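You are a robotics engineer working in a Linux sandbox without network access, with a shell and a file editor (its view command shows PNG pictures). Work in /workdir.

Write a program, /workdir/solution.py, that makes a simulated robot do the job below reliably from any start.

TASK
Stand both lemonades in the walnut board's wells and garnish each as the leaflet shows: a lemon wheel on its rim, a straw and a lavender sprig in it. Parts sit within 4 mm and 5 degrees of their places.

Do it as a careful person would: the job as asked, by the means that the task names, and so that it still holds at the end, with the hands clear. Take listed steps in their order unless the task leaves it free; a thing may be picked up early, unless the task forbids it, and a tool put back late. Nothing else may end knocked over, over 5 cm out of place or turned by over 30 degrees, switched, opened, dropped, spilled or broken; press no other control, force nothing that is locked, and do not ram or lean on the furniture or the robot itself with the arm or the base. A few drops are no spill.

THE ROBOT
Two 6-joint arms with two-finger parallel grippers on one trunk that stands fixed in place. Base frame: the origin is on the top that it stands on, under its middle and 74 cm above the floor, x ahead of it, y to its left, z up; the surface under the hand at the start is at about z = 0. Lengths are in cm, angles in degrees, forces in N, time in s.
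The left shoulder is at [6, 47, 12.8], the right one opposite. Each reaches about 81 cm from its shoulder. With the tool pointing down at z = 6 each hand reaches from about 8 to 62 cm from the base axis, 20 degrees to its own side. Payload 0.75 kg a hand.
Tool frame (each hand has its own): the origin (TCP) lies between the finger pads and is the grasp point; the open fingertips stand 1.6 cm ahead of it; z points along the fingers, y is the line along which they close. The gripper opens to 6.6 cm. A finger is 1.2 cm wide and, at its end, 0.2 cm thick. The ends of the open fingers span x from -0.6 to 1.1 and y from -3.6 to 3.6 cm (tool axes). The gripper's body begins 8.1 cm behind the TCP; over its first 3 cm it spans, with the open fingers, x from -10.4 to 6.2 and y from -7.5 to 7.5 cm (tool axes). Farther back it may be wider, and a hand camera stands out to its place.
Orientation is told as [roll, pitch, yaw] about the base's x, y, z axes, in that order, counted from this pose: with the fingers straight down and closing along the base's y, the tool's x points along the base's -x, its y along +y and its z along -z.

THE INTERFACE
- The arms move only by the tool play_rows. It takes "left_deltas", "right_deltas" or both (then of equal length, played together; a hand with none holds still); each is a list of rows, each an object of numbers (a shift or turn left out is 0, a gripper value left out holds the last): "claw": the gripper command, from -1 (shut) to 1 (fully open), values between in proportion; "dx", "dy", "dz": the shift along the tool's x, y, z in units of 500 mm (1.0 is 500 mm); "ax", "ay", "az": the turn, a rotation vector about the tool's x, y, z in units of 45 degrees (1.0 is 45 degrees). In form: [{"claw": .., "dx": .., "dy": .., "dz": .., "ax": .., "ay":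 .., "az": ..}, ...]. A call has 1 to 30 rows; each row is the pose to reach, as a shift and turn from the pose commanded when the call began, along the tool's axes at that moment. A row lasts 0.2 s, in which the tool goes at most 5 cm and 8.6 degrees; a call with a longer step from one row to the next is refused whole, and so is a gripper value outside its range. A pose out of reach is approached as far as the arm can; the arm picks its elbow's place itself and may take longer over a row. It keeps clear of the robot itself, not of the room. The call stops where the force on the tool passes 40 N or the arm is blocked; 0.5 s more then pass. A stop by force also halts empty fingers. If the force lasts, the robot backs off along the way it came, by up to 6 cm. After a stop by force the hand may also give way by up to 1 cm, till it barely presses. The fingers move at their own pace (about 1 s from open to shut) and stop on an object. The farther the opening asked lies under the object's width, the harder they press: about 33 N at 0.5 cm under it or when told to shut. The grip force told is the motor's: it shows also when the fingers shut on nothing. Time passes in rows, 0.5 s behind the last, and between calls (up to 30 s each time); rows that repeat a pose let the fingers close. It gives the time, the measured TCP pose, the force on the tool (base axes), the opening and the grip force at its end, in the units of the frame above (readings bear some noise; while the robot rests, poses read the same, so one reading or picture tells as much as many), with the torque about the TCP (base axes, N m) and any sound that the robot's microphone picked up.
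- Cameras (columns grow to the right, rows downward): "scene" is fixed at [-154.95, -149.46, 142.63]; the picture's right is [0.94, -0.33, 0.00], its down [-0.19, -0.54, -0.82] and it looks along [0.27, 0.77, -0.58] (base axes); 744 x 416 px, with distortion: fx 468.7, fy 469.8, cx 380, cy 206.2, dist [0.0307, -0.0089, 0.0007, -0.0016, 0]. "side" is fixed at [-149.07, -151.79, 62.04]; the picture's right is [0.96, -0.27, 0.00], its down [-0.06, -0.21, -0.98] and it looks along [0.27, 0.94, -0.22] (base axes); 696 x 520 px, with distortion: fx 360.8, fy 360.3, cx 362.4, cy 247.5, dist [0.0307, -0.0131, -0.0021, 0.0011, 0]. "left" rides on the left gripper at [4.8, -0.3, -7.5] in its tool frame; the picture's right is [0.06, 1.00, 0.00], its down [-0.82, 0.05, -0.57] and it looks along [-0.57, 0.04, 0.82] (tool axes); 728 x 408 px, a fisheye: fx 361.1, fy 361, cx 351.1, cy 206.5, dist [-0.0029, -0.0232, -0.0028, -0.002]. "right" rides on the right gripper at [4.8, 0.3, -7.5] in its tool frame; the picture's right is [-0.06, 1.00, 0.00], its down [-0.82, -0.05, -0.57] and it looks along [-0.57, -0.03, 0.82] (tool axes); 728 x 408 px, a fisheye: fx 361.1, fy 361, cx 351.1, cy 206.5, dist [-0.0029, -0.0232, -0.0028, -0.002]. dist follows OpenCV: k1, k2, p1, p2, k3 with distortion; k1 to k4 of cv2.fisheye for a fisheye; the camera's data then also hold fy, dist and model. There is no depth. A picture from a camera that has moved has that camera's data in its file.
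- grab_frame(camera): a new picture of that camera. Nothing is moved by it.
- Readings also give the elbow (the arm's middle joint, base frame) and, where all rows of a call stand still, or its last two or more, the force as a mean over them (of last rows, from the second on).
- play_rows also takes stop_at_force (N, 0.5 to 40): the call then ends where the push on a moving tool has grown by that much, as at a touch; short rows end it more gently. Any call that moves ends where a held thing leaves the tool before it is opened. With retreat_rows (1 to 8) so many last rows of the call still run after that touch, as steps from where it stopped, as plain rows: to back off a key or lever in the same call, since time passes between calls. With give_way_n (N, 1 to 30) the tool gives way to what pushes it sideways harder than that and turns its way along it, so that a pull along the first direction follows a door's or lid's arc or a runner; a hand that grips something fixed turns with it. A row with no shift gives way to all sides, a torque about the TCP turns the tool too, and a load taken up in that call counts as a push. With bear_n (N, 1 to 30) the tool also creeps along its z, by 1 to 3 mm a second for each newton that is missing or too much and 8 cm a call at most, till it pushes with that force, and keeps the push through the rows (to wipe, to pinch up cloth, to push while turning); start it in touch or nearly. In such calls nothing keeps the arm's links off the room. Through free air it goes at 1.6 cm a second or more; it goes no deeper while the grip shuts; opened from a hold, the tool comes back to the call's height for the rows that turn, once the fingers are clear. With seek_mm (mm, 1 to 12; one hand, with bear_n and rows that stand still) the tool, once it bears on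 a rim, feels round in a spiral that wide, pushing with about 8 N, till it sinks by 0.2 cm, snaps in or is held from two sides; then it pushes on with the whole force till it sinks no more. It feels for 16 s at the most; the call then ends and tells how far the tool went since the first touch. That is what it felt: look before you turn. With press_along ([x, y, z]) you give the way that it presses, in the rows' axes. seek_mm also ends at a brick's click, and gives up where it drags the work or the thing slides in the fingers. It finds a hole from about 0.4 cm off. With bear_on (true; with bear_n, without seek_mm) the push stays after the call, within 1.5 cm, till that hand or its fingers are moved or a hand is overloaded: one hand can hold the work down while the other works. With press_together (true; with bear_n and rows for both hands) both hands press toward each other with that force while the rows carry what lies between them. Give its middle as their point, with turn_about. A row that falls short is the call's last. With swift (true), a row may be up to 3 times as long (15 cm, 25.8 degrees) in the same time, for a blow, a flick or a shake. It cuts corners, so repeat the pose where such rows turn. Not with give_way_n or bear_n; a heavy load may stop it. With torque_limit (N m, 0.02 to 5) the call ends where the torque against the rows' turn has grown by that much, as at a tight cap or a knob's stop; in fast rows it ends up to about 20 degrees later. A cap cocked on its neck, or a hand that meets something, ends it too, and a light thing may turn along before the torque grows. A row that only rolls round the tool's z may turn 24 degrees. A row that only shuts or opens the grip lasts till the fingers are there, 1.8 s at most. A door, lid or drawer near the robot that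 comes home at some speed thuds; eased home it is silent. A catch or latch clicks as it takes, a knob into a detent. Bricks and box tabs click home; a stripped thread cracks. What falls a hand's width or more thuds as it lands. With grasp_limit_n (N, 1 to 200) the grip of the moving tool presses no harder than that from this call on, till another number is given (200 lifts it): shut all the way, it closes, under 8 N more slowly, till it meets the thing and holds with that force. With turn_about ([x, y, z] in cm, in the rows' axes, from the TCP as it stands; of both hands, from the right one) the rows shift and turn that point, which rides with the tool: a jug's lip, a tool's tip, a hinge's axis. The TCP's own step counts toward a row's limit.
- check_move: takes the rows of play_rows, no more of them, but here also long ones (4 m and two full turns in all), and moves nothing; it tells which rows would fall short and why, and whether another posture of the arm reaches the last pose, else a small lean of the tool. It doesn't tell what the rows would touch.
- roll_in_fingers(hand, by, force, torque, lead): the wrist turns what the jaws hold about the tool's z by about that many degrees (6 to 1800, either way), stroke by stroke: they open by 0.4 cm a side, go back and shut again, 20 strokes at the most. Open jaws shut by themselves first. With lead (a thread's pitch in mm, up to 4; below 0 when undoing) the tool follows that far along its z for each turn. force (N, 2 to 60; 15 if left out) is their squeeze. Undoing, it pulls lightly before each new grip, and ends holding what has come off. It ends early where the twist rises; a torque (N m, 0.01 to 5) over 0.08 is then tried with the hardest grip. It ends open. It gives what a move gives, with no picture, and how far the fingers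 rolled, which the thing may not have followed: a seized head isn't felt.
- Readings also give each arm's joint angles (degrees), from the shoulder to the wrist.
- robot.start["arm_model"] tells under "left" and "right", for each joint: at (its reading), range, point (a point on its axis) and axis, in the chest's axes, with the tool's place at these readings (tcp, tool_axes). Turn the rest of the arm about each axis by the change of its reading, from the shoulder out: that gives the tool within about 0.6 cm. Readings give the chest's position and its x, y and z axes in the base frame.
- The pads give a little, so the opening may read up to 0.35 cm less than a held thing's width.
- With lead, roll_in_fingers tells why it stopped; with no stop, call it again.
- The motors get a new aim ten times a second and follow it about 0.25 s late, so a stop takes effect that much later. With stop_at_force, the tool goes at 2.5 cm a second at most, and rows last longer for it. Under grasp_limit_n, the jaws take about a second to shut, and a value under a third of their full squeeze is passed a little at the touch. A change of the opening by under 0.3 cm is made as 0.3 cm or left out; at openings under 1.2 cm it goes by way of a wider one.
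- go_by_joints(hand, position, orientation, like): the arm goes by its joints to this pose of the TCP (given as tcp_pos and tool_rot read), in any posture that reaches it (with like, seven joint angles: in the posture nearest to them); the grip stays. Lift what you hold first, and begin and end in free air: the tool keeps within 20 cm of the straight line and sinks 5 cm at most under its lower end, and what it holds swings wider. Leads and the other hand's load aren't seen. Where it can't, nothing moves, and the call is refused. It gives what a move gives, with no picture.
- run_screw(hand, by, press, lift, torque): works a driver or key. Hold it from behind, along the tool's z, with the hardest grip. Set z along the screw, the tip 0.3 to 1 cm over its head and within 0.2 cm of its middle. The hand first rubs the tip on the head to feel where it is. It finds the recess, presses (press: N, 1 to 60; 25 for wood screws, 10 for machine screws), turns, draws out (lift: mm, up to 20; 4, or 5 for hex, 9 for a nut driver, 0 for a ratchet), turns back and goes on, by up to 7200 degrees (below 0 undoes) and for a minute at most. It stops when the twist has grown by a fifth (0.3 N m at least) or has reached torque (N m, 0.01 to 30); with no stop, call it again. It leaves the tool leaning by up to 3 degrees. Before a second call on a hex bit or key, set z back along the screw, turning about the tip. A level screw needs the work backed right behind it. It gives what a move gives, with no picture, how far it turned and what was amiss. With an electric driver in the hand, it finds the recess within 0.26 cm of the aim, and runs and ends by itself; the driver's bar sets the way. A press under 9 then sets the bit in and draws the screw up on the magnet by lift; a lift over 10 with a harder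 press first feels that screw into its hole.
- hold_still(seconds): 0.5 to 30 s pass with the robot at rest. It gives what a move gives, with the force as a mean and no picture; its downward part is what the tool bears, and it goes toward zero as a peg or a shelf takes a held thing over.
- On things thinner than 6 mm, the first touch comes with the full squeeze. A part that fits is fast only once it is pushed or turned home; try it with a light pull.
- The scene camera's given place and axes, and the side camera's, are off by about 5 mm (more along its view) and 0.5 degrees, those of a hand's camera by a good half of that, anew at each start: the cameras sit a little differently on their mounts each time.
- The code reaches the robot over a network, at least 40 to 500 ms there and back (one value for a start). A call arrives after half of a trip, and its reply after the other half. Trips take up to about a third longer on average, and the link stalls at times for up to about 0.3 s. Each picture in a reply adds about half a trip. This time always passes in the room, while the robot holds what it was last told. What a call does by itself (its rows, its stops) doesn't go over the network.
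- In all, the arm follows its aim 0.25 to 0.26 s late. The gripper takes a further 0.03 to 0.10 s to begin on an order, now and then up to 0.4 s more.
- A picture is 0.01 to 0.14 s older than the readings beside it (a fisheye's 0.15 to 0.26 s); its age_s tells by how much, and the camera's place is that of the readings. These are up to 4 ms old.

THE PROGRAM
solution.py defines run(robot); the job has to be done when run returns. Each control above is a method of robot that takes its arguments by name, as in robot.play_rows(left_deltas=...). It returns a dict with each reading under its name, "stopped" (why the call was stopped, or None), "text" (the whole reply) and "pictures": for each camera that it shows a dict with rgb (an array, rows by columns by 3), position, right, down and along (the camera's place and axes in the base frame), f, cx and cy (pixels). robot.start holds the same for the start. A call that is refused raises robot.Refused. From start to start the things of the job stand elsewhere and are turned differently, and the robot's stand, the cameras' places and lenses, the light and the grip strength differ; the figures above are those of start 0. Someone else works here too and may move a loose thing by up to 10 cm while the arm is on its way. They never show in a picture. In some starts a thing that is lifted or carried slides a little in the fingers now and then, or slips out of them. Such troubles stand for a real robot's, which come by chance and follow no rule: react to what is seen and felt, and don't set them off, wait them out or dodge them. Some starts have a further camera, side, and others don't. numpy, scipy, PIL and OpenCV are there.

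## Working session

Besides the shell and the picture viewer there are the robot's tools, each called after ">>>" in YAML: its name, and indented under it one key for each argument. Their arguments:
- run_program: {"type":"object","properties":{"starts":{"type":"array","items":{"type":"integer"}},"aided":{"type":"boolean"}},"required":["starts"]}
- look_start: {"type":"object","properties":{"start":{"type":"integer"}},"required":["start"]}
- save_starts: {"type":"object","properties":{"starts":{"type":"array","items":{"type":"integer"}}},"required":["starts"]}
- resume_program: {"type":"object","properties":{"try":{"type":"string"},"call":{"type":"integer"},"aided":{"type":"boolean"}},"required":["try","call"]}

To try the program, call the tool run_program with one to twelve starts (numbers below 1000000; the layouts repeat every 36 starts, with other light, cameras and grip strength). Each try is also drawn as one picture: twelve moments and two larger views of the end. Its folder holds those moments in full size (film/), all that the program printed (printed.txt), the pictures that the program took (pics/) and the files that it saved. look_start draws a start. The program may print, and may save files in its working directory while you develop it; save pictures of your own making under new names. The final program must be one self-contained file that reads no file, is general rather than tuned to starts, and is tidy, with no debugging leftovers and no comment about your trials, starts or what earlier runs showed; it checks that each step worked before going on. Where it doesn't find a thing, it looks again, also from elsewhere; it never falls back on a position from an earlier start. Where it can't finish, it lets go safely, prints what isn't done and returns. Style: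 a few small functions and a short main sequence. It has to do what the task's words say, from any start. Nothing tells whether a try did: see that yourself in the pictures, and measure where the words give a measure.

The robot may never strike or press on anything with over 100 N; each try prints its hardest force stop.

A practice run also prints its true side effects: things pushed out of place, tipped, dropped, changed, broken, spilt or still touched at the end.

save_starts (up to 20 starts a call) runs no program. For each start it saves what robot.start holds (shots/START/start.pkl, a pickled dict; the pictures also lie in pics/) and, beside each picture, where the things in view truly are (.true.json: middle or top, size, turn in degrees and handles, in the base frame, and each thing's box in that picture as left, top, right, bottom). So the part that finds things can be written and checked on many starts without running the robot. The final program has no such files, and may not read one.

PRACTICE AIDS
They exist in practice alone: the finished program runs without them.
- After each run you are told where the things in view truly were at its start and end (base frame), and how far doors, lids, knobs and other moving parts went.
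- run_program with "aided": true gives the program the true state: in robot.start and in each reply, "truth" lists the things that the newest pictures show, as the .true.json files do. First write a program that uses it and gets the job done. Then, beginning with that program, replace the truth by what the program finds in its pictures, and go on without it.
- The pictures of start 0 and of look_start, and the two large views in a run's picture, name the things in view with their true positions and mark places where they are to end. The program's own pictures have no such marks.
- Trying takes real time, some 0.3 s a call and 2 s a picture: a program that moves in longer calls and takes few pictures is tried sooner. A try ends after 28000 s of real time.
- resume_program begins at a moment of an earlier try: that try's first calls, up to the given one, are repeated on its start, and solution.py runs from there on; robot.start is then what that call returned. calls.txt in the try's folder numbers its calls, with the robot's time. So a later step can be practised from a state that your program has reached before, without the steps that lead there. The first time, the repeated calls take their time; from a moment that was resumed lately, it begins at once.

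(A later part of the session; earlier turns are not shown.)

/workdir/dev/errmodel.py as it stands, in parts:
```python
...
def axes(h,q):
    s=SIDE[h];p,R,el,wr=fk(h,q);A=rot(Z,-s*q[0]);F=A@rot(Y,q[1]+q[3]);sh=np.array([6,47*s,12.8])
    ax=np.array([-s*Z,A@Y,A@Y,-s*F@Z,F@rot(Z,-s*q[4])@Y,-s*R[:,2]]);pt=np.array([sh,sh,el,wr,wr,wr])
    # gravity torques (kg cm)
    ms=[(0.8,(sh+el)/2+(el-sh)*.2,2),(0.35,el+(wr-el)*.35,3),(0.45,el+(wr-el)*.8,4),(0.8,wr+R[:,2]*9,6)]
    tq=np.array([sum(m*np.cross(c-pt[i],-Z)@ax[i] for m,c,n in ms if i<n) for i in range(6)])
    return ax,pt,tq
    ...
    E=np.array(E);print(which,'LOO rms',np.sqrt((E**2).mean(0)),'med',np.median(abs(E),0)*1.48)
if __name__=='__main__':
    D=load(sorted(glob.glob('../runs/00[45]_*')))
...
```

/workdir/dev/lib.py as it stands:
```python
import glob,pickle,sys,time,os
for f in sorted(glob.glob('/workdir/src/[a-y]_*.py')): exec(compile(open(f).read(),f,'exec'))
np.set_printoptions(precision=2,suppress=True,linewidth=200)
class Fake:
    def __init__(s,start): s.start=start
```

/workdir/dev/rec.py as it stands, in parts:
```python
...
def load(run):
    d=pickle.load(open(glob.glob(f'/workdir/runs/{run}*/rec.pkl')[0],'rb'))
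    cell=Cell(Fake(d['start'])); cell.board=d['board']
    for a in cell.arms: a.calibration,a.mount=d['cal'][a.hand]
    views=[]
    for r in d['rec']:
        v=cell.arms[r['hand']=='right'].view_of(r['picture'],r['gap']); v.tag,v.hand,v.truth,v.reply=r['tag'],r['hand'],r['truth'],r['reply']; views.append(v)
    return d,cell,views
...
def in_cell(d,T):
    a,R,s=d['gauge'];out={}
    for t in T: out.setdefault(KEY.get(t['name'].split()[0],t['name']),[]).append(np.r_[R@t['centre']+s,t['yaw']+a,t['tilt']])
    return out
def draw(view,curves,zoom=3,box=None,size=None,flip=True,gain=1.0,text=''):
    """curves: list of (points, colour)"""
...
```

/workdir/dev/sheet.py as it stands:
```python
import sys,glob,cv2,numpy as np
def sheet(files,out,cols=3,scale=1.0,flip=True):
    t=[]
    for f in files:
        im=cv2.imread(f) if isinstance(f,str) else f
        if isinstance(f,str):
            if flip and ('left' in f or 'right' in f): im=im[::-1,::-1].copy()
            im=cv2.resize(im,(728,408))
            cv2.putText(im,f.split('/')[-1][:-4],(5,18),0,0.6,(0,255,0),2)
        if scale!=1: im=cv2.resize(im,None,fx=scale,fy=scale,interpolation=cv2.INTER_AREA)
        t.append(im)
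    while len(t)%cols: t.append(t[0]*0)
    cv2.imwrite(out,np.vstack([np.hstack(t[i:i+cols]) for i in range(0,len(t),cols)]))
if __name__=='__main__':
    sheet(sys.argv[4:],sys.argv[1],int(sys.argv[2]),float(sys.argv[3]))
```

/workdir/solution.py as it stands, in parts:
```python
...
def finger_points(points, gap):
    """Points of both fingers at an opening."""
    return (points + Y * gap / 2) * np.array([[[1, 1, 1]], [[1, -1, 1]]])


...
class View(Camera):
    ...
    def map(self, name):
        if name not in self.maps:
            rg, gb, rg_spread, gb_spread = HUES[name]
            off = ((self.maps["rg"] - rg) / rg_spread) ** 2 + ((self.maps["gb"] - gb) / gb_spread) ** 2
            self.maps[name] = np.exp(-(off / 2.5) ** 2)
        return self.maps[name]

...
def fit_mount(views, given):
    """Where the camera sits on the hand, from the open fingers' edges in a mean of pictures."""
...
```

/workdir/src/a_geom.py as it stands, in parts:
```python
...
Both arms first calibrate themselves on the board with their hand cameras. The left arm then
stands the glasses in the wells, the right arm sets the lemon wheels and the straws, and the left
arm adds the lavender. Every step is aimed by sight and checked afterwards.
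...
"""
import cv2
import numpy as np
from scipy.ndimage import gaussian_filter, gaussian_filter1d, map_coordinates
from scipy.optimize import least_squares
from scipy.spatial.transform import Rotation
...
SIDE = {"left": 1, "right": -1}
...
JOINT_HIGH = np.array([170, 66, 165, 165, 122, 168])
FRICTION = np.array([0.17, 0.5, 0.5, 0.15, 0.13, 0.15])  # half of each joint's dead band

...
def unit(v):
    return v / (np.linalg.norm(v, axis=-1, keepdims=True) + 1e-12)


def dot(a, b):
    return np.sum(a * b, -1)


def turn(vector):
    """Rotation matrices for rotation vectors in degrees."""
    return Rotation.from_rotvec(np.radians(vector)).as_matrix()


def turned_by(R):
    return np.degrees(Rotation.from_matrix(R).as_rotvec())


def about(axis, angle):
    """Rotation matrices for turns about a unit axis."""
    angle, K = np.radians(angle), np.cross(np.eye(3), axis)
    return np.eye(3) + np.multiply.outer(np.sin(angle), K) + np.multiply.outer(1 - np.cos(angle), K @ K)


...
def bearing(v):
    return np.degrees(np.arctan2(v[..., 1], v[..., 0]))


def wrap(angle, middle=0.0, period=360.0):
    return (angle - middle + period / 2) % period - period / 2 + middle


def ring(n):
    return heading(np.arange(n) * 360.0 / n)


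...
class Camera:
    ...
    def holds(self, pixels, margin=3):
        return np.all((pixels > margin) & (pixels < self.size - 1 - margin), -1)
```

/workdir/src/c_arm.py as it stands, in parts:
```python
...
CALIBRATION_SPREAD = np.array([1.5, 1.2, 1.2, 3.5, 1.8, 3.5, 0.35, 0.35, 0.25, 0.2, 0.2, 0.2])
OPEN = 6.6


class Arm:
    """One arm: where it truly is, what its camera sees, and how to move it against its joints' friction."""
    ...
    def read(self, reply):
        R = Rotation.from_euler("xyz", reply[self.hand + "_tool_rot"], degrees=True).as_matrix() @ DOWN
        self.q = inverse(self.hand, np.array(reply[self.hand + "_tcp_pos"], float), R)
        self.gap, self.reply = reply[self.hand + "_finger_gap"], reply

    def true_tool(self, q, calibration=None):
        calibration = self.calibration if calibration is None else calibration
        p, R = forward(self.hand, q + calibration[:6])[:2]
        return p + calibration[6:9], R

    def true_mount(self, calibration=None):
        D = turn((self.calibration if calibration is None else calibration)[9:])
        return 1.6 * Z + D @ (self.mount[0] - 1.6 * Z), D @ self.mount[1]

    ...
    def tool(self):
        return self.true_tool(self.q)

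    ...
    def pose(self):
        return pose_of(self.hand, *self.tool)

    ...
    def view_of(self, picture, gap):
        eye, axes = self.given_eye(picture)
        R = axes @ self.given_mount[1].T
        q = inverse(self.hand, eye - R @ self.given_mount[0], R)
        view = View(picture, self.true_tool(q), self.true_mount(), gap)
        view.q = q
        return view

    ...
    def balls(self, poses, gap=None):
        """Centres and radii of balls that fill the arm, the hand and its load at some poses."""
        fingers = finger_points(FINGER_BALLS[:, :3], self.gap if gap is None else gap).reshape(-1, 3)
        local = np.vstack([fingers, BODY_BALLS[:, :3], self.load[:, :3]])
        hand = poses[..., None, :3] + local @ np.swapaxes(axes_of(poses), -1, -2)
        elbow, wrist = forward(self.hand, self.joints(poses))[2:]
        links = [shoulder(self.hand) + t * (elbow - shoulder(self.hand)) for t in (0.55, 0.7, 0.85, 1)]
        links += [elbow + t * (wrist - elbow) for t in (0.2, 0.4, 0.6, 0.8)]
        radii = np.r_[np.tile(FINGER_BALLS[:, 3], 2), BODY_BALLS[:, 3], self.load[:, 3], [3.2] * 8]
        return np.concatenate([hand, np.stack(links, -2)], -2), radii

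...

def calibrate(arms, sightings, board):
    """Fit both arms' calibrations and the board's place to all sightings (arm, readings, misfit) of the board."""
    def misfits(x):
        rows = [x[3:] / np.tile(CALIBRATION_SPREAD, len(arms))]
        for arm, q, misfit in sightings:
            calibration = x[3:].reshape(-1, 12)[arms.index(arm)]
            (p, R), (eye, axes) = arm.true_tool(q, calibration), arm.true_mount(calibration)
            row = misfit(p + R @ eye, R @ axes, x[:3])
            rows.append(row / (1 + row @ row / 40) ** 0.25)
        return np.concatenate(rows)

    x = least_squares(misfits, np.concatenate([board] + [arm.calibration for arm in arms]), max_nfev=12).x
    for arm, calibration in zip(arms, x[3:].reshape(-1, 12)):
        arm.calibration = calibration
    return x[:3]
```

View /tmp/s.png

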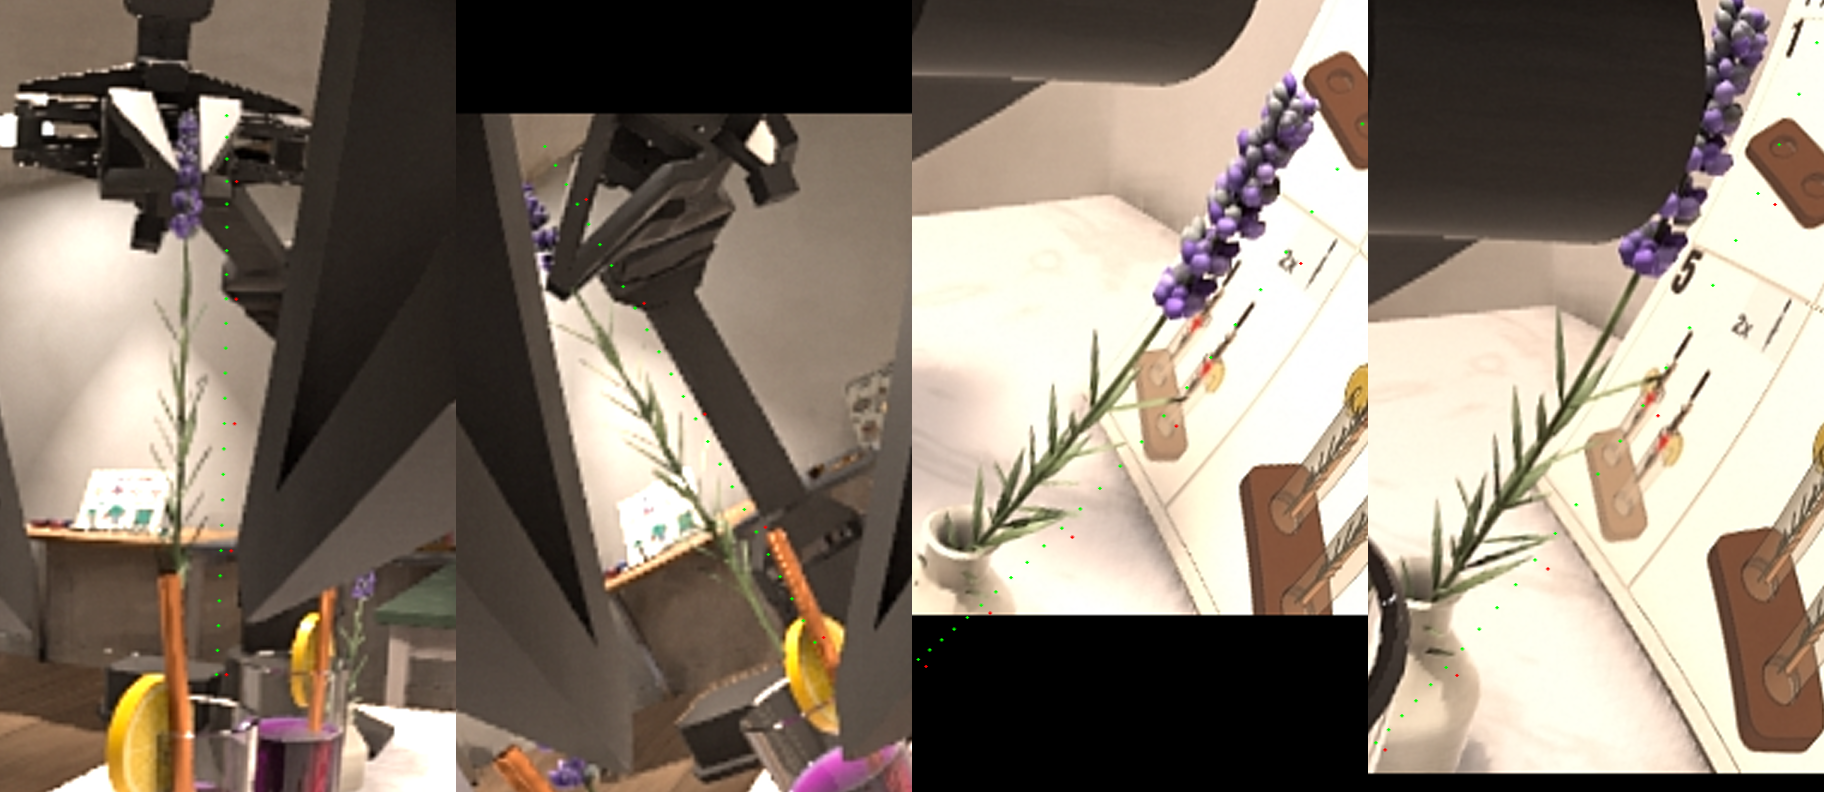

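```bash
cd /workdir && mkdir -p old && cp src/* old/ && git init -q . 2>/dev/null; printf 'runs\nshots\nstart0\n__pycache__\n' > .gitignore; git mv -k src/c_arm.py src/d_arm.py 2>/dev/null; mv src/c_arm.py src/d_arm.py; mv src/d_plan.py src/e_plan.py; mv src/e_cell.py src/f_cell.py
cat > src/b_view.py <<'E'


# ---------------------------------------------------------------- pictures

# A finger in tool axes, y counted from its pad: the edges that the hand's camera sees, and its hull.
FINGER_EDGES = np.array([[1.71, 2.17, -2.78], [0.86, 0.03, 1.70], [-0.13, -0.01, 1.58], [-2.42, 0.64, -4.70]])
FINGER_HULL = np.vstack([FINGER_EDGES, [[2.3, 2.7, -5.0], [2.15, 2.65, -3.5], [2.15, 0.6, -3.5], [1.8, 3.2, -6.5],
                                        [-2.9, 0.7, -6.2], [-2.0, 3.4, -7.0], [1.5, 0.6, -7.0]]])
# Hues as ranges of log(red / green) and of log(green / blue) in white light.
HUES = {"walnut": (0.12, 0.55, 0.05, 0.5), "lemon": (-0.1, 0.25, 0.55, 3.0), "copper": (0.32, 0.9, 0.3, 1.3),
        "drink": (0.18, 1.0, -1.0, -0.15), "bloom": (-0.05, 0.32, -1.0, -0.18)}


def finger_points(points, gap):
    """Points of both fingers at an opening."""
    return ((points + Y * gap / 2) * np.array([[[1, 1, 1]], [[1, -1, 1]]])).reshape(-1, 3)


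def sample(image, pixels):
    return map_coordinates(image, [pixels[..., 1], pixels[..., 0]], order=1, mode="nearest")


class View(Camera):
    """A hand camera's picture with its colour maps and the part of it that the fingers leave free."""

    def __init__(self, picture, tool, mount, gap):
        super().__init__(picture, *mount)
        hidden = np.zeros(self.size[::-1], np.uint8)
        for hull in finger_points(FINGER_HULL, gap).reshape(2, -1, 3):
            pixels = self.pixels(np.linspace(hull[:, None], hull[None], 5).reshape(-1, 3))
            cv2.fillConvexPoly(hidden, cv2.convexHull(pixels.astype(np.int32)), 1)
        self.free = 1 - cv2.dilate(hidden, np.ones((7, 7)))
        self.tool, self.gap, self.p, self.R = tool, gap, tool[0] + tool[1] @ mount[0], tool[1] @ mount[1]
        rgb = picture["rgb"].astype(np.float32) + 6
        grey = (rgb.min(2) > 80) & (rgb.max(2) < np.minimum(255, 1.35 * rgb.min(2)))
        if grey.sum() > 500:
            rgb /= np.median(rgb[grey] / rgb[grey].mean(1, keepdims=True), 0)
        red, green, blue = np.log(cv2.GaussianBlur(rgb, (0, 0), 0.7)).transpose(2, 0, 1)
        self.maps = {"light": np.log(rgb.mean(2)), "blue": rgb[..., 2] / 255,
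                     "red": red - green, "yellow": green - blue, "warm": red - blue}

    def at(self, name, pixels):
        if name not in self.maps:
            red, yellow, limits = self.maps["red"], self.maps["yellow"], HUES[name]
            inside = np.min([red - limits[0], limits[1] - red, yellow - limits[2], limits[3] - yellow], 0)
            self.maps[name] = np.clip(0.5 + inside / 0.1, 0, 1)
        return sample(self.maps[name], pixels)

    def shows(self, pixels):
        return self.holds(pixels) & (sample(self.free, pixels) > 0)

    def moved(self, change):
        """This view with the camera shifted and turned about the TCP."""
        other, D, (p, R) = copy(self), turn(change[3:]), self.tool
        other.tool, other.p, other.R = (p + change[:3], D @ R), p + change[:3] + D @ (self.p - p), D @ self.R
        return other


def probe(view, thing, curve, steps):
    """Look across one curve of a thing's outline.

    Gives, for its points in view: where they are, how their pixels move across the curve with them,
    the curve's normals in the picture, and how much each step along these looks like the edge.
    """
    points, along, outward, response = curve
    points = thing.place(points)
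    shown = view.shows(view.pixels(points))
    points, along, outward = points[shown], along[shown] @ thing.R.T, outward[shown] @ thing.R.T
    pixels = view.pixels(points)
    slopes = (view.pixels(points[:, None] + 0.01 * np.eye(3)) - pixels[:, None]) / 0.01
    normals = unit(np.einsum("ni,nij->nj", along, slopes))[:, ::-1] * [1, -1]
    normals *= np.sign(np.einsum("ni,nij,nj->n", outward, slopes, normals))[:, None]
    slopes = dot(slopes, normals[:, None])

    def spots(offset):
        return pixels[:, None] + (steps + offset)[..., None] * normals[:, None]

    strength = response(lambda name, d=0: view.at(name, spots(d)), np.linalg.norm(slopes, axis=1, keepdims=True))
    return points, slopes, normals, np.maximum(strength, 0) * view.shows(spots(0))


def find_edges(view, thing, reach):
    """Seek a thing's outline in a picture, within reach of where it ought to be.

    Gives the outline's points in view, their slopes, how many pixels outward their edges lie
    (nan where there is none), and the number of each point's curve.
    """
    steps = np.linspace(-1, 1, 49) * max(2.5, reach * view.focal[0] / np.linalg.norm(thing.p - view.p))
    parts = [probe(view, thing, curve, steps) for curve in thing.outline(thing.local(view.p))]
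    points, slopes, normals, strength = map(np.concatenate, zip(*parts))
    strength = gaussian_filter1d(strength, max(0.5, 0.4 / (steps[1] - steps[0])), axis=1)
    crests = np.sqrt(np.minimum(strength, 4)) * (strength > 1) * (strength == maximum_filter1d(strength, 3, axis=1))
    crests[:, [0, -1]] = 0
    shifts = (np.linspace(0, 1, 9)[:, None, None] * ring(32)[:, :2]).reshape(-1, 2)
    index = np.rint((normals @ shifts.T + 1) * 24).astype(int)
    votes = np.take_along_axis(gaussian_filter1d(crests, 2.5, axis=1), index, 1).sum(0) * (1 - 0.3 * dot(shifts, shifts))
    crests *= np.exp(-((np.arange(49) - index[:, [np.argmax(votes)]]) / 14) ** 2)
    gaps = np.where(crests.max(1) > 0.05, steps[np.argmax(crests, 1)], np.nan)
    return points, slopes, gaps, np.repeat(range(len(parts)), [len(part[0]) for part in parts])


def spread(shift, angle):
    """How far something may be off its pose: along x, y and z, then about them."""
    return np.r_[np.broadcast_to(shift, 3), np.broadcast_to(angle, 3)] + 1e-4


FIXED, STRAY = spread(0, 0), spread(0.15, 0.25)  # a view to go by, and one from another posture


def measure(views, things, spreads, reaches=(0.8, 0.4, 0.15, 0.08)):
    """Shift and turn views and things, within their spreads, till the outlines lie on the pictures' edges.

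    The result has the moved views and things, their covariance, and for each view and thing how many
    points of the outline are in view (shown) and how many lie on an edge (hits).
    """
    n, spreads = len(views), np.concatenate(spreads)
    x = np.zeros(len(spreads))
    for reach in reaches:
        moved = [item.moved(change) for item, change in zip([*views, *things], x.reshape(-1, 6))]
        rows, notes = [], []
        for i, j in product(range(n), range(n, len(moved))):
            points, slopes, gaps, curves = find_edges(moved[i], moved[j], reach)
            row = np.zeros((len(points), len(moved), 6))
            for k, centre, sign in ((i, moved[i].tool[0], -1), (j, moved[j].p, 1)):
                row[:, k] = sign * np.c_[slopes, np.radians(np.cross(points - centre, slopes))]
            pair, scale = i * len(things) + j - n, np.linalg.norm(slopes, axis=1)
            rows.append(row.reshape(len(points), len(x)))
            notes.append(np.c_[gaps, np.hypot(0.4, 0.025 * scale), 0.2 * reach * scale, 10 * pair + curves])
        gaps, error, slack, curves = np.vstack(notes).T
        found, pairs = ~np.isnan(gaps), (curves // 10).astype(int)
        step, covariance, misses = solve(np.vstack(rows)[found], gaps[found], error[found], slack[found],
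                                         curves[found], x, spreads)
        x = x + step
    moved = [item.moved(change) for item, change in zip([*views, *things], x.reshape(-1, 6))]
    shown, hits = (np.bincount(chosen, minlength=n * len(things)).reshape(n, -1)
                   for chosen in (pairs, pairs[found][np.abs(misses) < 2 * error[found]]))
    return SimpleNamespace(views=moved[:n], things=moved[n:], covariance=covariance, shown=shown, hits=hits)


def solve(slopes, gaps, error, slack, curves, x, spreads):
    """One robust step of measure. Blur and glare may make each curve as a whole seem a little wider or thinner."""
    member = curves[:, None] == np.unique(curves)
    A, prior = np.c_[slopes, member], np.r_[spreads, np.full(member.shape[1], 0.5)] ** -2
    x, misses = np.pad(x, (0, member.shape[1])), np.zeros(len(gaps))
    trust = 1 / (error ** 2 * np.maximum(1, member @ member.sum(0) / 20))
    for _ in range(6):
        weight = trust / (1 + (misses / np.maximum(error, slack)) ** 2) ** 1.5
        covariance = np.linalg.inv(A.T * weight @ A + np.diag(prior))
        step = covariance @ (A.T @ (weight * gaps) - prior * x)
        misses = gaps - A @ step
    return step[:len(spreads)], covariance[:len(spreads), :len(spreads)], misses


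def grid(low, high, step):
    return np.stack(np.meshgrid(*(np.arange(a, b, step) for a, b in zip(low, high)), indexing="ij"), -1)


def peaks(score, cells, count, apart):
    """The best cells of a score, no two of them close together."""
    score, cells, best = score.ravel().copy(), cells.reshape(score.size, -1), []
    while len(best) < count and score.max() > 0:
        best.append(cells[np.argmax(score)])
        score[np.linalg.norm(cells[:, :2] - best[-1][:2], axis=1) < apart] = 0
    return best
E
cat > src/c_things.py <<'E'


# ---------------------------------------------------------------- things
# An outline is a list of curves: points, tangents, outward normals, and a function that tells how much a
# spot looks like that edge (1 and more: enough). It gets at(map, pixels outward) and the pixels to a cm.

def rise(at, name, offset=0.0):
    """How much a map grows outward."""
    return at(name, offset + 0.8) - at(name, offset - 0.8)


def trough(at, name, half):
    """How much lower a map is in a stripe of some half width than on both sides of it."""
    return np.minimum(rise(at, name, half), -rise(at, name, -half))


def prism(eye, rim, normals, up, low, high, count=5):
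    """The outline of a prism as an eye sees it."""
    facing, parts = dot(eye - rim, normals) > 0, []
    for height, out in ((low, -up), (high, up)):
        edge = facing != (dot(eye - height * up, out) > 0)
        parts.append((rim[edge] + height * up, np.cross(up, normals[edge]), np.where(facing[:, None], out, normals)[edge]))
    for i in np.flatnonzero(facing != np.roll(facing, 1)):
        parts.append(line(rim[i] + low * up, rim[i] + high * up, normals[i], count))
    return joined(parts)


def line(a, b, outward, count):
    return np.linspace(a, b, count + 2)[1:-1], np.tile(b - a, (count, 1)), np.tile(outward, (count, 1))


def joined(parts):
    return tuple(map(np.concatenate, zip(*parts)))


def column(low, high, radius, step):
    """Balls [x, y, z, radius] along the z axis."""
    heights = np.linspace(low + radius, high - radius, int(np.ceil((high - low - 2 * radius) / step)) + 1)
    return np.c_[np.outer(heights, Z), np.full(len(heights), radius)]


class Thing:
    """A thing at a pose. Its p is the point by which it is gripped, GRIP above the origin of its shape."""
    GRIP, STAND, TURNS = 0.0, None, [np.eye(3)]

    def __init__(self, p, R):
        self.p, self.R = p, R

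    def place(self, points):
        return self.p + (points - self.GRIP * Z) @ self.R.T

    def local(self, points):
        return (points - self.p) @ self.R + self.GRIP * Z

    def moved(self, change):
        return type(self)(self.p + change[:3], turn(change[3:]) @ self.R)

    def carried(self, p, R):
        return type(self)(p + R @ self.p, R @ self.R)

    def seen_from(self, p, R):
        return type(self)(R.T @ (self.p - p), R.T @ self.R)

    def balls(self):
        return self.place(self.BALLS[:, :3]), self.BALLS[:, 3]


class Fingers(Thing):
    """The open fingers, in tool axes."""

    def outline(self, eye):
        edges = zip(FINGER_EDGES, FINGER_EDGES[1:], (X, -Y, -Y), (14, 6, 16))
        curve = map(finger_points, joined(line(*edge) for edge in edges), (OPEN, 0, 0))
        return [(*curve, lambda at, cm: 18 * rise(at, "blue") * (at("blue", -4) < 0.35))]


class Board(Thing):
    """The board, with its x toward the left well."""
    HALF, CORNER, TOP, FLOOR, WELLS, WELL_RADIUS = np.array([12.5, 6.0]), 2.2, 1.7, 0.8, np.outer([6, -6], X), 2.75
    BALLS = np.array([[x, y, -1.3, 3.0] for x in np.linspace(-9.8, 9.8, 6) for y in (-3.3, 0, 3.3)])

    def rim(self, count):
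        points = ring(count)[:, :2] * self.HALF
        points /= np.abs(points / self.HALF).max(1, keepdims=True)
        core = np.clip(points, self.CORNER - self.HALF, self.HALF - self.CORNER)
        normals = np.c_[unit(points - core), np.zeros(count)]
        return np.c_[core, np.zeros(count)] + self.CORNER * normals, normals

    def outline(self, eye):
        def edge(at, cm):
            wood = np.maximum(at("warm", -2.5), at("warm", -4.5)) - at("warm", 3) > 0.1
            return 22 * rise(at, "blue", -0.3) * wood * (at("blue", 3) > 0.25)

        def well_edge(at, cm):
            return 11 * rise(at, "light") * (at("red", 2.5) > 0.1) * (at("red", -4) > 0.1) * (at("yellow", -4) > 0)

        curves = [(*prism(eye, *self.rim(140), Z, 0, self.TOP, 1), edge)]
        for well in self.WELLS:
            far = ring(40)[dot(ring(40), unit(well - eye)) > 0.15]
            curves.append((well + self.TOP * Z + self.WELL_RADIUS * far, np.cross(Z, far), far, well_edge))
        return curves


class Glass(Thing):
    NAME, HUE, CORE, RADIUS, REST = "glass", "drink", (6, 11), 2.0, 11.5
    GRIP, HEIGHT, LEVEL, RIM = 11.5, 15.0, 11.15, 2.8
    BALLS, SPREAD = column(0, 15, 2.9, 2), spread((1, 1, 0.15), 0.2)

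    def outline(self, eye):
        def rim(at, cm):
            return 7 * trough(at, "light", np.maximum(0.8, 0.09 * cm))

        def wall(at, cm):
            return 16 * rise(at, "yellow") * (at("yellow", -2) < 0.1)

        points, along, outward = prism(eye, 2.6 * ring(36), ring(36), Z, 0, self.LEVEL, 14)
        points[:, :2] *= np.interp(points[:, 2:], [0, 10.5, self.LEVEL], [2.47, 2.7, 2.5]) / 2.6
        return [(self.HEIGHT * Z + self.RIM * ring(60), np.cross(Z, ring(60)), ring(60), rim), (points, along, outward, wall)]


class Wheel(Thing):
    """A lemon wheel about its middle, with y across its faces and the slit downward."""
    NAME, HUE, CORE, RADIUS, REST = "lemon wheel", "lemon", (0.6, 2.2), 0.8, 4.8
    GRIP, SLIT_END, TURNS = 1.6, 0.4, about(Z, np.array([-60, 0, 60]))
    BALLS = np.array([[2 * np.cos(a), 0, 2 * np.sin(a), 0.5] for a in np.radians(np.arange(0, 360, 20))])
    SPREAD = spread((1, 1, 0.15), (0.5, 0.5, 20))

    def outline(self, eye):
        def edge(at, cm):
            return -7 * rise(at, "yellow") * (at("yellow", -2) > 0.4) * (at("red", -2) < 0.35)

        normals = ring(60)[:, [0, 2, 1]]
        curve = prism(eye, 2.5 * normals, normals, Y, -0.35, 0.35)
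        curves = [(*(part[(np.abs(curve[0][:, 0]) > 0.6) | (curve[0][:, 2] > 0)] for part in curve), edge)]
        if abs(unit(eye)[1]) > 0.5:
            face = 0.35 * np.sign(eye[1]) * Y
            curves.append((*joined(line(face + [0.2 * s, 0, -1.9], face + [0.2 * s, 0, 0.2], -s * X, 7) for s in (1, -1)), edge))
        return curves


class Straw(Thing):
    NAME, HUE, CORE, RADIUS, REST = "straw", "copper", (7, 19.5), 0.3, 18.9
    GRIP, LENGTH = 18.3, 20.0
    BALLS, SPREAD = column(0, 20, 0.45, 1), spread((1, 1, 0.15), 0.7)

    def outline(self, eye):
        def edge(at, cm):
            return -8 * rise(at, "warm") * (at("red", -np.maximum(1.5, 0.15 * cm)) > 0.22)

        return [(*prism(eye, 0.4 * ring(16), ring(16), Z, 0, self.LENGTH, 40), edge)]


class Sprig(Thing):
    NAME, HUE, CORE, RADIUS, REST = "lavender sprig", "bloom", (19.7, 21.3), 0.4, 19.5
    GRIP, LENGTH = 20.5, 23.0
    TURNS = about(Z, np.arange(0, 360, 60)) @ about(Y, 23)
    BALLS, SPREAD = np.vstack([column(0, 17.7, 0.3, 1), column(17.7, 23, 0.6, 1)]), spread((1, 1, 0.3), 10)

    def outline(self, eye):
        def head(at, cm):
            inside = np.mean([at("yellow", d * cm) for d in (-0.4, -0.2, 0, 0.2, 0.4)], 0)
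            return 9 * (np.minimum(at("yellow", -0.75 * cm), at("yellow", 0.75 * cm)) - inside) * (inside < -0.08)

        def stem(at, cm):
            half = np.maximum(0.8, 0.12 * cm)
            return (22 * trough(at, "red", half) + 2 * np.maximum(trough(at, "light", half), 0)) * (at("red") < 0.03)

        def end(at, cm):
            return 7 * (at("yellow", 0.25 * cm) - at("yellow", -0.25 * cm)) * (at("yellow", -0.25 * cm) < -0.1)

        side = unit(np.cross(Z, eye))
        ends = joined(line(z * Z - 0.3 * side, z * Z + 0.3 * side, s * Z, 3) for z, s in ((17.7, -1), (22.8, 1)))
        return [(*line(17.8 * Z, 22.6 * Z, side, 20), head), (*line(0 * Z, 17.6 * Z, side, 44), stem), (*ends, end)]


def spot(kind, views, low, high):
    """Things of a kind that stand between two corners, the surest first: where the views agree on their hue."""
    cells = grid(low, high, 0.4)
    heights = kind.REST - kind.GRIP + np.linspace(*kind.CORE, 5)
    points = np.dstack([cells, np.zeros(cells.shape[:2])])[:, :, None] + np.outer(heights, Z)
    votes = count = 0
    for view in views:
        pixels = view.pixels(points)
        shown = view.shows(pixels)
        votes, count = votes + np.mean(view.at(kind.HUE, pixels) * shown, -1), count + shown.mean(-1)
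    score = gaussian_filter(np.maximum(votes / (count + 0.8) - 0.3, 0), kind.RADIUS / 0.8) - 0.02
    fits = []
    for cell in peaks(score, cells, 4, 4):
        p = np.r_[cell, kind.REST]
        near = sorted((view for view in views if view.shows(view.pixels(p[None]))[0]), key=lambda view: np.linalg.norm(view.p - p))[:6]
        if len(near) > 1:
            spreads = [STRAY] * len(near) + [kind.SPREAD]
            tries = [measure(near, [kind(p, R)], spreads, (1.5, 0.8, 0.4)) for R in kind.TURNS]
            fits.append(measure(near, max(tries, key=lambda fit: fit.hits.sum()).things, spreads))
    return sorted(fits, key=lambda fit: -fit.hits.sum() / (fit.shown.sum() + 30))


def spot_board(view, count=3):
    """Likely poses of the board: a walnut patch of its shape on bright ground."""
    cells = grid((-10, -45), (50, 45), 0.5)
    pixels = view.pixels(np.dstack([cells, np.full(cells.shape[:2], 1.2)]))
    wood, shown = view.at("walnut", pixels), view.shows(pixels)
    bright = (view.at("blue", pixels) > 0.4) * (view.at("red", pixels) < 0.1)
    scores, turns = [], about(Z, np.arange(0, 180, 6))
    for R in turns:
        local = np.abs(grid((-17, -17), (17.1, 17.1), 0.5) @ R[:2, :2])
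        inner, outer = (np.all(local < Board.HALF + margin, -1) * 1.0 for margin in (0, 3))
        scores.append(sum(cv2.filter2D(image * shown, -1, kernel, borderType=cv2.BORDER_CONSTANT) for image, kernel in
                          ((wood - 0.3 - 0.5 * bright, inner), (0.3 * bright - wood, outer - inner))))
    places = np.dstack([cells, np.argmax(scores, 0)])
    return [Board(np.r_[x, y, 0], turns[int(i)]) for x, y, i in peaks(np.max(scores, 0), places, count, 5)]
E
python3 - <<'E'
s=open('/workdir/src/a_geom.py').read()
s=s.replace('''import cv2
import numpy as np
from scipy.ndimage import gaussian_filter, gaussian_filter1d, map_coordinates
''','''from copy import copy
from itertools import product
from types import SimpleNamespace

import cv2
import numpy as np
from scipy.ndimage import gaussian_filter, gaussian_filter1d, map_coordinates, maximum_filter1d
''').replace('''FRICTION = np''','''OPEN = 6.6
FRICTION = np''')
open('/workdir/src/a_geom.py','w').write(s)
s=open('/workdir/src/d_arm.py').read()
s=s.replace("OPEN = 6.6\n","").replace("self.gap if gap is None else gap).reshape(-1, 3)","self.gap if gap is None else gap)")
s=s[:s.index('def calibrate(')]+'''def fit_mount(arm, views):
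    """Find where the camera sits on the hand, from the open fingers' edges in the mean of some pictures."""
    picture = dict(views[0].picture, rgb=np.mean([view.picture["rgb"] for view in views], 0))
    view = View(picture, (np.zeros(3), np.eye(3)), arm.given_mount, OPEN)
    view.free[:] = 1
    fit = measure([view], [Fingers(-7.5 * X, np.eye(3))], [spread(0.25, 0.3), FIXED], (0.6, 0.3, 0.15, 0.07, 0.04))
    if fit.hits.sum() > 0.6 * fit.shown.sum():
        arm.mount = fit.views[0].p, fit.views[0].R


def sight_board(view, guesses):
    """Measure a view's camera against the board; None if the board is near none of the guesses.

    Gives the guess, and a function that tells how badly a camera pose and a board go with the picture.
    """
    fits = [measure([view], [guess], [spread(2, 3), FIXED], (2, 1.2, 0.6, 0.3, 0.2)) for guess in guesses]
    fit = max(fits, key=lambda fit: fit.hits.sum() ** 2 / (fit.shown.sum() + 1), default=None)
    if not fit or fit.hits.sum() < max(70, 0.6 * fit.shown.sum()):
        return None
    seen, guess = fit.views[0], fit.things[0]
    whiten = np.linalg.inv(np.linalg.cholesky(fit.covariance[:6, :6] + np.diag(spread(0.1, 0.2) ** 2)))

    def misfit(p, R, board):
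        D, lever = guess.R @ board.R.T @ R @ seen.R.T, seen.tool[0] - seen.p
        return whiten @ np.r_[guess.place(board.local(p)) - seen.p + D @ lever - lever, turned_by(D)]

    return guess, misfit


def calibrate(arms, sightings, board):
    """Fit both arms' calibrations and the board's pose to all sightings (arm, readings, misfit) of the board."""
    def board_at(x):
        return board.moved(np.r_[x[:2], 0, 0, 0, x[2]])

    def misfits(x):
        rows = [x[3:] / np.tile(CALIBRATION_SPREAD, len(arms))]
        for arm, q, misfit in sightings:
            calibration = x[3:].reshape(-1, 12)[arms.index(arm)]
            (p, R), (eye, axes) = arm.true_tool(q, calibration), arm.true_mount(calibration)
            row = misfit(p + R @ eye, R @ axes, board_at(x))
            rows.append(row / (1 + row @ row / 40) ** 0.25)
        return np.concatenate(rows)

    x = least_squares(misfits, np.concatenate([np.zeros(3)] + [arm.calibration for arm in arms]), max_nfev=12).x
    for arm, calibration in zip(arms, x[3:].reshape(-1, 12)):
        arm.calibration = calibration
    return board_at(x)
'''
s=s.replace("[Fingers(-7.5 * X, np.eye(3))]","[Fingers(np.zeros(3), np.eye(3))]")
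open('/workdir/src/d_arm.py','w').write(s)
E
cat > /tmp/t.py <<'E'
exec(open('/workdir/dev/rec.py').read())
d,cell,V=load('009')
S=[];board=None;t=time.time()
for a in cell.arms: print(a.mount[0],turned_by(a.mount[1]@a.given_mount[1].T));a.calibration=np.zeros(12);fit_mount(a,[v for v in V[:18] if v.hand==a.hand]);print(a.mount[0],turned_by(a.mount[1]@a.given_mount[1].T))
for i in range(18):
    a=cell.arms[V[i].hand=='right']; v=a.view_of(V[i].picture,V[i].gap); s=sight_board(v,spot_board(v))
    if s: S.append((a,v.q,s[1]));board=s[0]
b=calibrate(cell.arms,S,board);print(len(S),b.p,bearing(b.R[:,0]),[a.calibration for a in cell.arms],time.time()-t)
W=[cell.arms[v.hand=='right'].view_of(v.picture,v.gap) for v in V[:18]]
T=in_cell(d,d['start']['truth'])
for kind,k,lo,hi in((Glass,'glass',(-14,-5),(45,48)),(Sprig,'sprig',(-14,-5),(45,48)),(Wheel,'wheel',(-14,-48),(48,5)),(Straw,'straw',(-14,-48),(48,5))):
    t=time.time();F=spot(kind,W,lo,hi);print(k,T[k],'%.1f s'%(time.time()-t))
    for f in F:
        th=f.things[0];c={'glass':7.5,'sprig':11.5,'wheel':0,'straw':10}[k]
        print('   ',th.place(c*Z),'yaw %.1f tilt %.1f'%(bearing(th.R[:,0]),np.degrees(np.arccos(th.R[2,2]))),f.hits.ravel(),f.shown.ravel())
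E
python3 /tmp/t.py
```

```text
[ 4.59 -0.03 -7.43] [-0.39 -0.16 -0.07]
[ 4.58  0.01 -7.43] [-0.2  -0.07  0.03]
[ 4.97  0.41 -7.64] [ 0.22 -0.51 -0.15]
[ 4.93  0.4  -7.64] [ 0.15 -0.21 -0.15]
18 [17.7   4.46 -0.  ] 86.69168533283334 [array([ 1.48,  0.1 , -0.62, -3.27,  0.02, -2.39, -0.07, -0.  , -0.2 ,  0.08, -0.07,  0.01]), array([-0.48,  0.02,  0.3 , -0.41,  2.74, -0.08,  0.07,  0.  , -0.01,  0.06, -0.19, -0.  ])] 4.569021224975586
glass [array([  5.07,  10.16,   7.5 , -68.3 ,   0.  ]), array([  7.45,  26.55,   7.5 , -72.3 ,   0.  ])] 0.6 s
    [ 7.21 26.76  7.29] yaw 0.0 tilt 0.4 [74 72 51 72 22 39] [124 124  80 124  77 124]
    [ 4.94 10.4   7.38] yaw 0.0 tilt 0.3 [69 66  9 68 38 56] [118 123  52  98 124 124]
    [6.03 5.93 7.56] yaw 0.0 tilt 0.1 [14  3 10 11  7  7] [109 108 124 100 109  86]
sprig [array([ 29.21,  18.54,  11.2 , -89.3 ,  23.  ]), array([ 15.69,  32.71,  11.2 , -91.3 ,  23.  ])] 0.9 s
    [29.2  18.53 11.14] yaw -63.5 tilt 23.2 [25 26 29 26 20 25] [44 43 46 70 70 63]
    [15.37 32.58 10.86] yaw -45.8 tilt 23.5 [24 23 17 33 23 24] [30 70 66 70 70 70]
wheel [array([ 19.8 , -21.12,   3.2 ,   8.7 ,   0.  ]), array([ 20.68, -26.62,   3.2 ,   8.7 ,   0.  ])] 0.5 s
    [ 20.34 -26.76   2.92] yaw 8.7 tilt 0.3 [33 36 25 51 55 54] [65 65 32 65 65 65]
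    [ 19.55 -21.16   2.89] yaw 8.7 tilt 0.6 [30 32 39 46 41 39] [65 65 58 65 65 65]
straw [array([ 33.4 , -22.49,  10.6 , -70.3 ,   0.  ]), array([ 35.27, -27.8 ,  10.6 , -70.3 ,   0.  ])] 0.4 s
    [ 33.15 -22.69  10.41] yaw 0.1 tilt 0.2 [55 32 71 72] [96 32 96 96]
    [ 34.93 -27.83  10.58] yaw 0.0 tilt 0.4 [38 67 21 72] [96 96 62 96]
```

```bash
cd /workdir && cat dev/t_cal.py; python3 - <<'E'
import pickle
L=pickle.load(open('/workdir/runs/005_start2/log.pkl','rb'))
print(type(L),len(L)); e=L[0] if isinstance(L,list) else L
print(e.keys() if hasattr(e,'keys') else [type(x) for x in e])
E
```

```text
from lib import *
for d in sorted(glob.glob('../runs/00[45]_*')):
    L=pickle.load(open(d+'/log.pkl','rb'));F=pickle.load(open(d+'/fits.pkl','rb'));tr=L[0][1]['truth']
    tb=[t for t in tr if 'board' in t['name']][0];tb=np.r_[tb['centre'][:2],tb['yaw']%180]
    arms=[Arm(Fake(L[0][1]),h) for h in SIDE];S=[];board=None;t0=time.time();msg=''
    for a in arms[::-1]:
        pics=[f for f in F if f[0]==a.hand]
        a.mount=fit_mount([a.view_of(f[2],6.6) for f in pics[:6]],a.given_mount);msg+=f' {a.mount[0]-a.given_mount[0]} '
        for f in pics[1:]:
            v=a.view_of(f[2],6.6);n=sum(s[0] is a for s in S)
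            s=board_sighting(v,spot_board(v) if n<1 else [board]+spot_board(v,1))
            msg+='+' if s else '-'
            if s:
                S.append((a,v.q,s[1]));board=calibrate(arms,S,s[0] if board is None else board)
    print(d[-8:],msg,board-tb,'%.0fs'%(time.time()-t0))
    for a in arms:
        E=[]
        for f in F:
            if f[0]!=a.hand or f[4][3:].max()>.12 or f[5]['good']<.8*f[5]['n']: continue
            v=a.view_of(f[2],6.6);eye,ax=a.given_eye(f[2]);piv=np.array(f[1][a.hand+'_tcp_pos']);D=turn(f[3][:3])
            pt,Rt=relative_to(tb,piv+D@(eye-piv)+f[3][3:],D@ax);p,R=relative_to(board,v.p,v.R)
            E.append(np.r_[p-pt,turned_by(R@Rt.T)])
        E=np.array(E);print('  ',a.hand[0],len(E),'mean',E.mean(0),'sd',E.std(0),'chi',np.round([np.sum(m(*(lambda T,M:(T[0]+T[1]@M[0],T[1]@M[1]))(a.true_tool(q),a.true_mount()),board)**2) for b,q,m in S if b is a]).astype(int))
<class 'list'> 42
[<class 'str'>, <class 'dict'>, <class 'NoneType'>]
```

```bash
cd /workdir && cat > dev/t_survey.py <<'E'
exec(open('/workdir/dev/rec.py').read())
KINDS=((Glass,'glass',(-14,-5),(45,48),7.5),(Sprig,'sprig',(-14,-5),(45,48),11.5),(Wheel,'wheel',(-14,-48),(48,5),0),(Straw,'straw',(-14,-48),(48,5),10))
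def report(W,tr,board):
    tb=[t for t in tr if 'board' in t['name']][0];a=wrap(bearing(board.R[:,0])-tb['yaw'],0,180);R=about(Z,a)
    T=in_cell(dict(gauge=(a,R,board.p-R@np.r_[tb['centre'][:2],0])),tr)
    for kind,k,lo,hi,c in KINDS:
        F=spot(kind,W,lo,hi);s=f'   {k:6}'
        for f in F:
            th=f.things[0];m=th.place(c*Z);t=min(T[k],key=lambda t:np.linalg.norm(t[:3]-m));e=m-t[:3]
            s+=(' [%5.2f %5.2f %5.2f]'%tuple(e) if np.linalg.norm(e)<1.5 else ' FALSE')+(' y%.1f'%wrap(bearing(th.R[:,0])-t[3],0,180) if k=='wheel' else '')+' %.2f'%(f.hits.sum()/(f.shown.sum()+30))
        print(s)
if __name__=='__main__':
  for d in sorted(glob.glob('/workdir/runs/00[45]_*')):
    L=pickle.load(open(d+'/log.pkl','rb'));F=pickle.load(open(d+'/fits.pkl','rb'));tr=L[0][1]['truth']
    arms=[Arm(Fake(L[0][1]),h) for h in SIDE];S=[];board=None;t0=time.time();msg=''
    for a in arms[::-1]:
        pics=[f for f in F if f[0]==a.hand]
        fit_mount(a,[a.view_of(f[2],6.6) for f in pics[:6]])
        for f in pics[1:]:
            v=a.view_of(f[2],6.6);n=sum(s[0] is a for s in S)
            s=sight_board(v,spot_board(v) if n<1 else [board]+spot_board(v,1))
            msg+='+' if s else '-'
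            if s:
                S.append((a,v.q,s[1]));board=calibrate(arms,S,s[0] if board is None else board)
    print(d[-8:],msg,'%.0fs'%(time.time()-t0))
    report([a.view_of(f[2],6.6) for a in arms for f in F if f[0]==a.hand],tr,board)
E
python3 dev/t_survey.py
```

```text
4_start0 ++++++++-+++++++++-- 8s
   glass  [-0.14  0.03 -0.45] 0.49 [-0.15 -0.00 -0.42] 0.48 [-0.20  0.27 -0.36] 0.35
   sprig  FALSE 0.37 FALSE 0.33
   wheel  [-0.30  0.04  0.01] y0.3 0.54 [-0.23 -0.16  0.09] y-1.0 0.50 FALSE y-88.5 0.25 FALSE y80.0 0.14
   straw  [-0.11 -0.20 -0.20] 0.59 [ 0.05 -0.06 -0.20] 0.53
_start12 +-+++++++++++-++++++++++ 11s
   glass  [-0.20 -0.06 -0.39] 0.66 [-0.42 -0.10 -0.47] 0.53 FALSE 0.10 FALSE 0.04
   sprig  FALSE 0.34 [-0.18  0.36 -0.38] 0.32
   wheel  [ 0.02 -0.14 -0.33] y0.0 0.58 [-0.05 -0.04 -0.47] y-0.1 0.44
   straw  [ 0.38  0.34 -0.39] 0.74 [ 0.20  0.01 -0.23] 0.56
_start19 ++++++++++++++++++++++++ 12s
   glass  [-0.11  0.08 -0.15] 0.56 [-0.17 -0.16 -0.25] 0.56
   sprig  FALSE 0.36 [ 0.11  0.16 -0.68] 0.35 FALSE 0.22
   wheel  [-0.01 -0.27 -0.27] y-0.0 0.46 [-0.17 -0.16 -0.29] y-0.8 0.46
   straw  [ 0.14 -0.17 -0.03] 0.54 [ 0.08 -0.12 -0.02] 0.47
5_start2 ++++++++++++++++++++-+++ 12s
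   glass  [-0.03 -0.07 -0.31] 0.56 FALSE 0.08 FALSE 0.04
   sprig  [ 0.30 -0.26 -0.50] 0.34 FALSE 0.29
   wheel  [-0.27 -0.06 -0.33] y1.1 0.58 [-0.07 -0.13 -0.10] y6.0 0.45 FALSE y-60.3 0.23
   straw  [ 0.17 -0.06 -0.14] 0.55 [ 0.07 -0.05 -0.16] 0.52
_start24 +++++++++++++--+++++++++ 12s
   glass  [-0.68 -0.39 -0.39] 0.47 [-0.57 -0.15 -0.24] 0.44 FALSE 0.04
   sprig  [ 0.14 -0.09 -0.51] 0.38 FALSE 0.26
   wheel  [ 0.20 -0.16 -0.40] y-0.1 0.55 [ 0.17 -0.11 -0.44] y0.2 0.50 FALSE y86.0 0.20 FALSE y82.4 0.15
   straw  [ 0.26  0.06 -0.03] 0.66 [ 0.32 -0.02 -0.20] 0.63
_start28 +++++++++++++-++++++++++ 11s
   glass  [-0.63 -0.09 -0.42] 0.53 [-0.17  0.08 -0.39] 0.53 FALSE 0.03 FALSE 0.03
   sprig  FALSE 0.35 [-0.23  0.51  0.10] 0.28
   wheel  [ 0.15 -0.10 -0.31] y0.6 0.57 [ 0.03 -0.00 -0.39] y-0.2 0.51
   straw  [ 0.21  0.39 -0.14] 0.71 [ 0.33  0.34 -0.14] 0.71
5_start6 ++++++++++++++++++++++++ 12s
   glass  [-0.63 -0.00 -0.32] 0.49 [-0.77 -0.44 -0.57] 0.45 FALSE 0.05
   sprig  [ 0.19 -0.24 -0.72] 0.39 FALSE 0.36
   wheel  [ 0.01 -0.29 -0.35] y0.4 0.52 [ 0.03 -0.26 -0.30] y-0.5 0.47 FALSE y87.6 0.15
   straw  [ 0.06 -0.08 -0.15] 0.59 [ 0.12 -0.13 -0.10] 0.54
```

```bash
cd /workdir && cat > /tmp/t.py <<'E'
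exec(open('/workdir/dev/rec.py').read())
d,cell,V=load('009');b=Board(np.r_[d['board'][:2],0],about(Z,d['board'][2]));ims=[]
for i,c in((25,[-12.5,-6,1]),(25,[-12.5,6,1]),(24,[-12.5,6,1]),(18,[-12.5,6,1]),(3,[-12.5,6,1]),(12,[12.5,6,1])):
    f=measure([V[i]],[b],[spread(.6,1),FIXED],(.8,.4,.2,.1));v=f.views[0];print(f.hits,f.shown)
    rim,n=b.rim(200);px=v.pixels(b.place(np.array(c,float)*[.9,.75,1]));z=5 if i>20 else 9
    ims.append(draw(v,[(b.place(rim),(0,255,0)),(b.place(rim+1.7*Z),(255,255,0))],z,box=(int(px[0]-300/z),int(px[1]-225/z),600/z,450/z),text=str(i)))
sheet([cv2.resize(i,(600,450)) for i in ims],'/tmp/s.png',3)
E
python3 /tmp/t.py
```

```text
[[82]] [[128]]
[[82]] [[128]]
[[85]] [[149]]
[[77]] [[93]]
[[154]] [[171]]
[[153]] [[166]]
```

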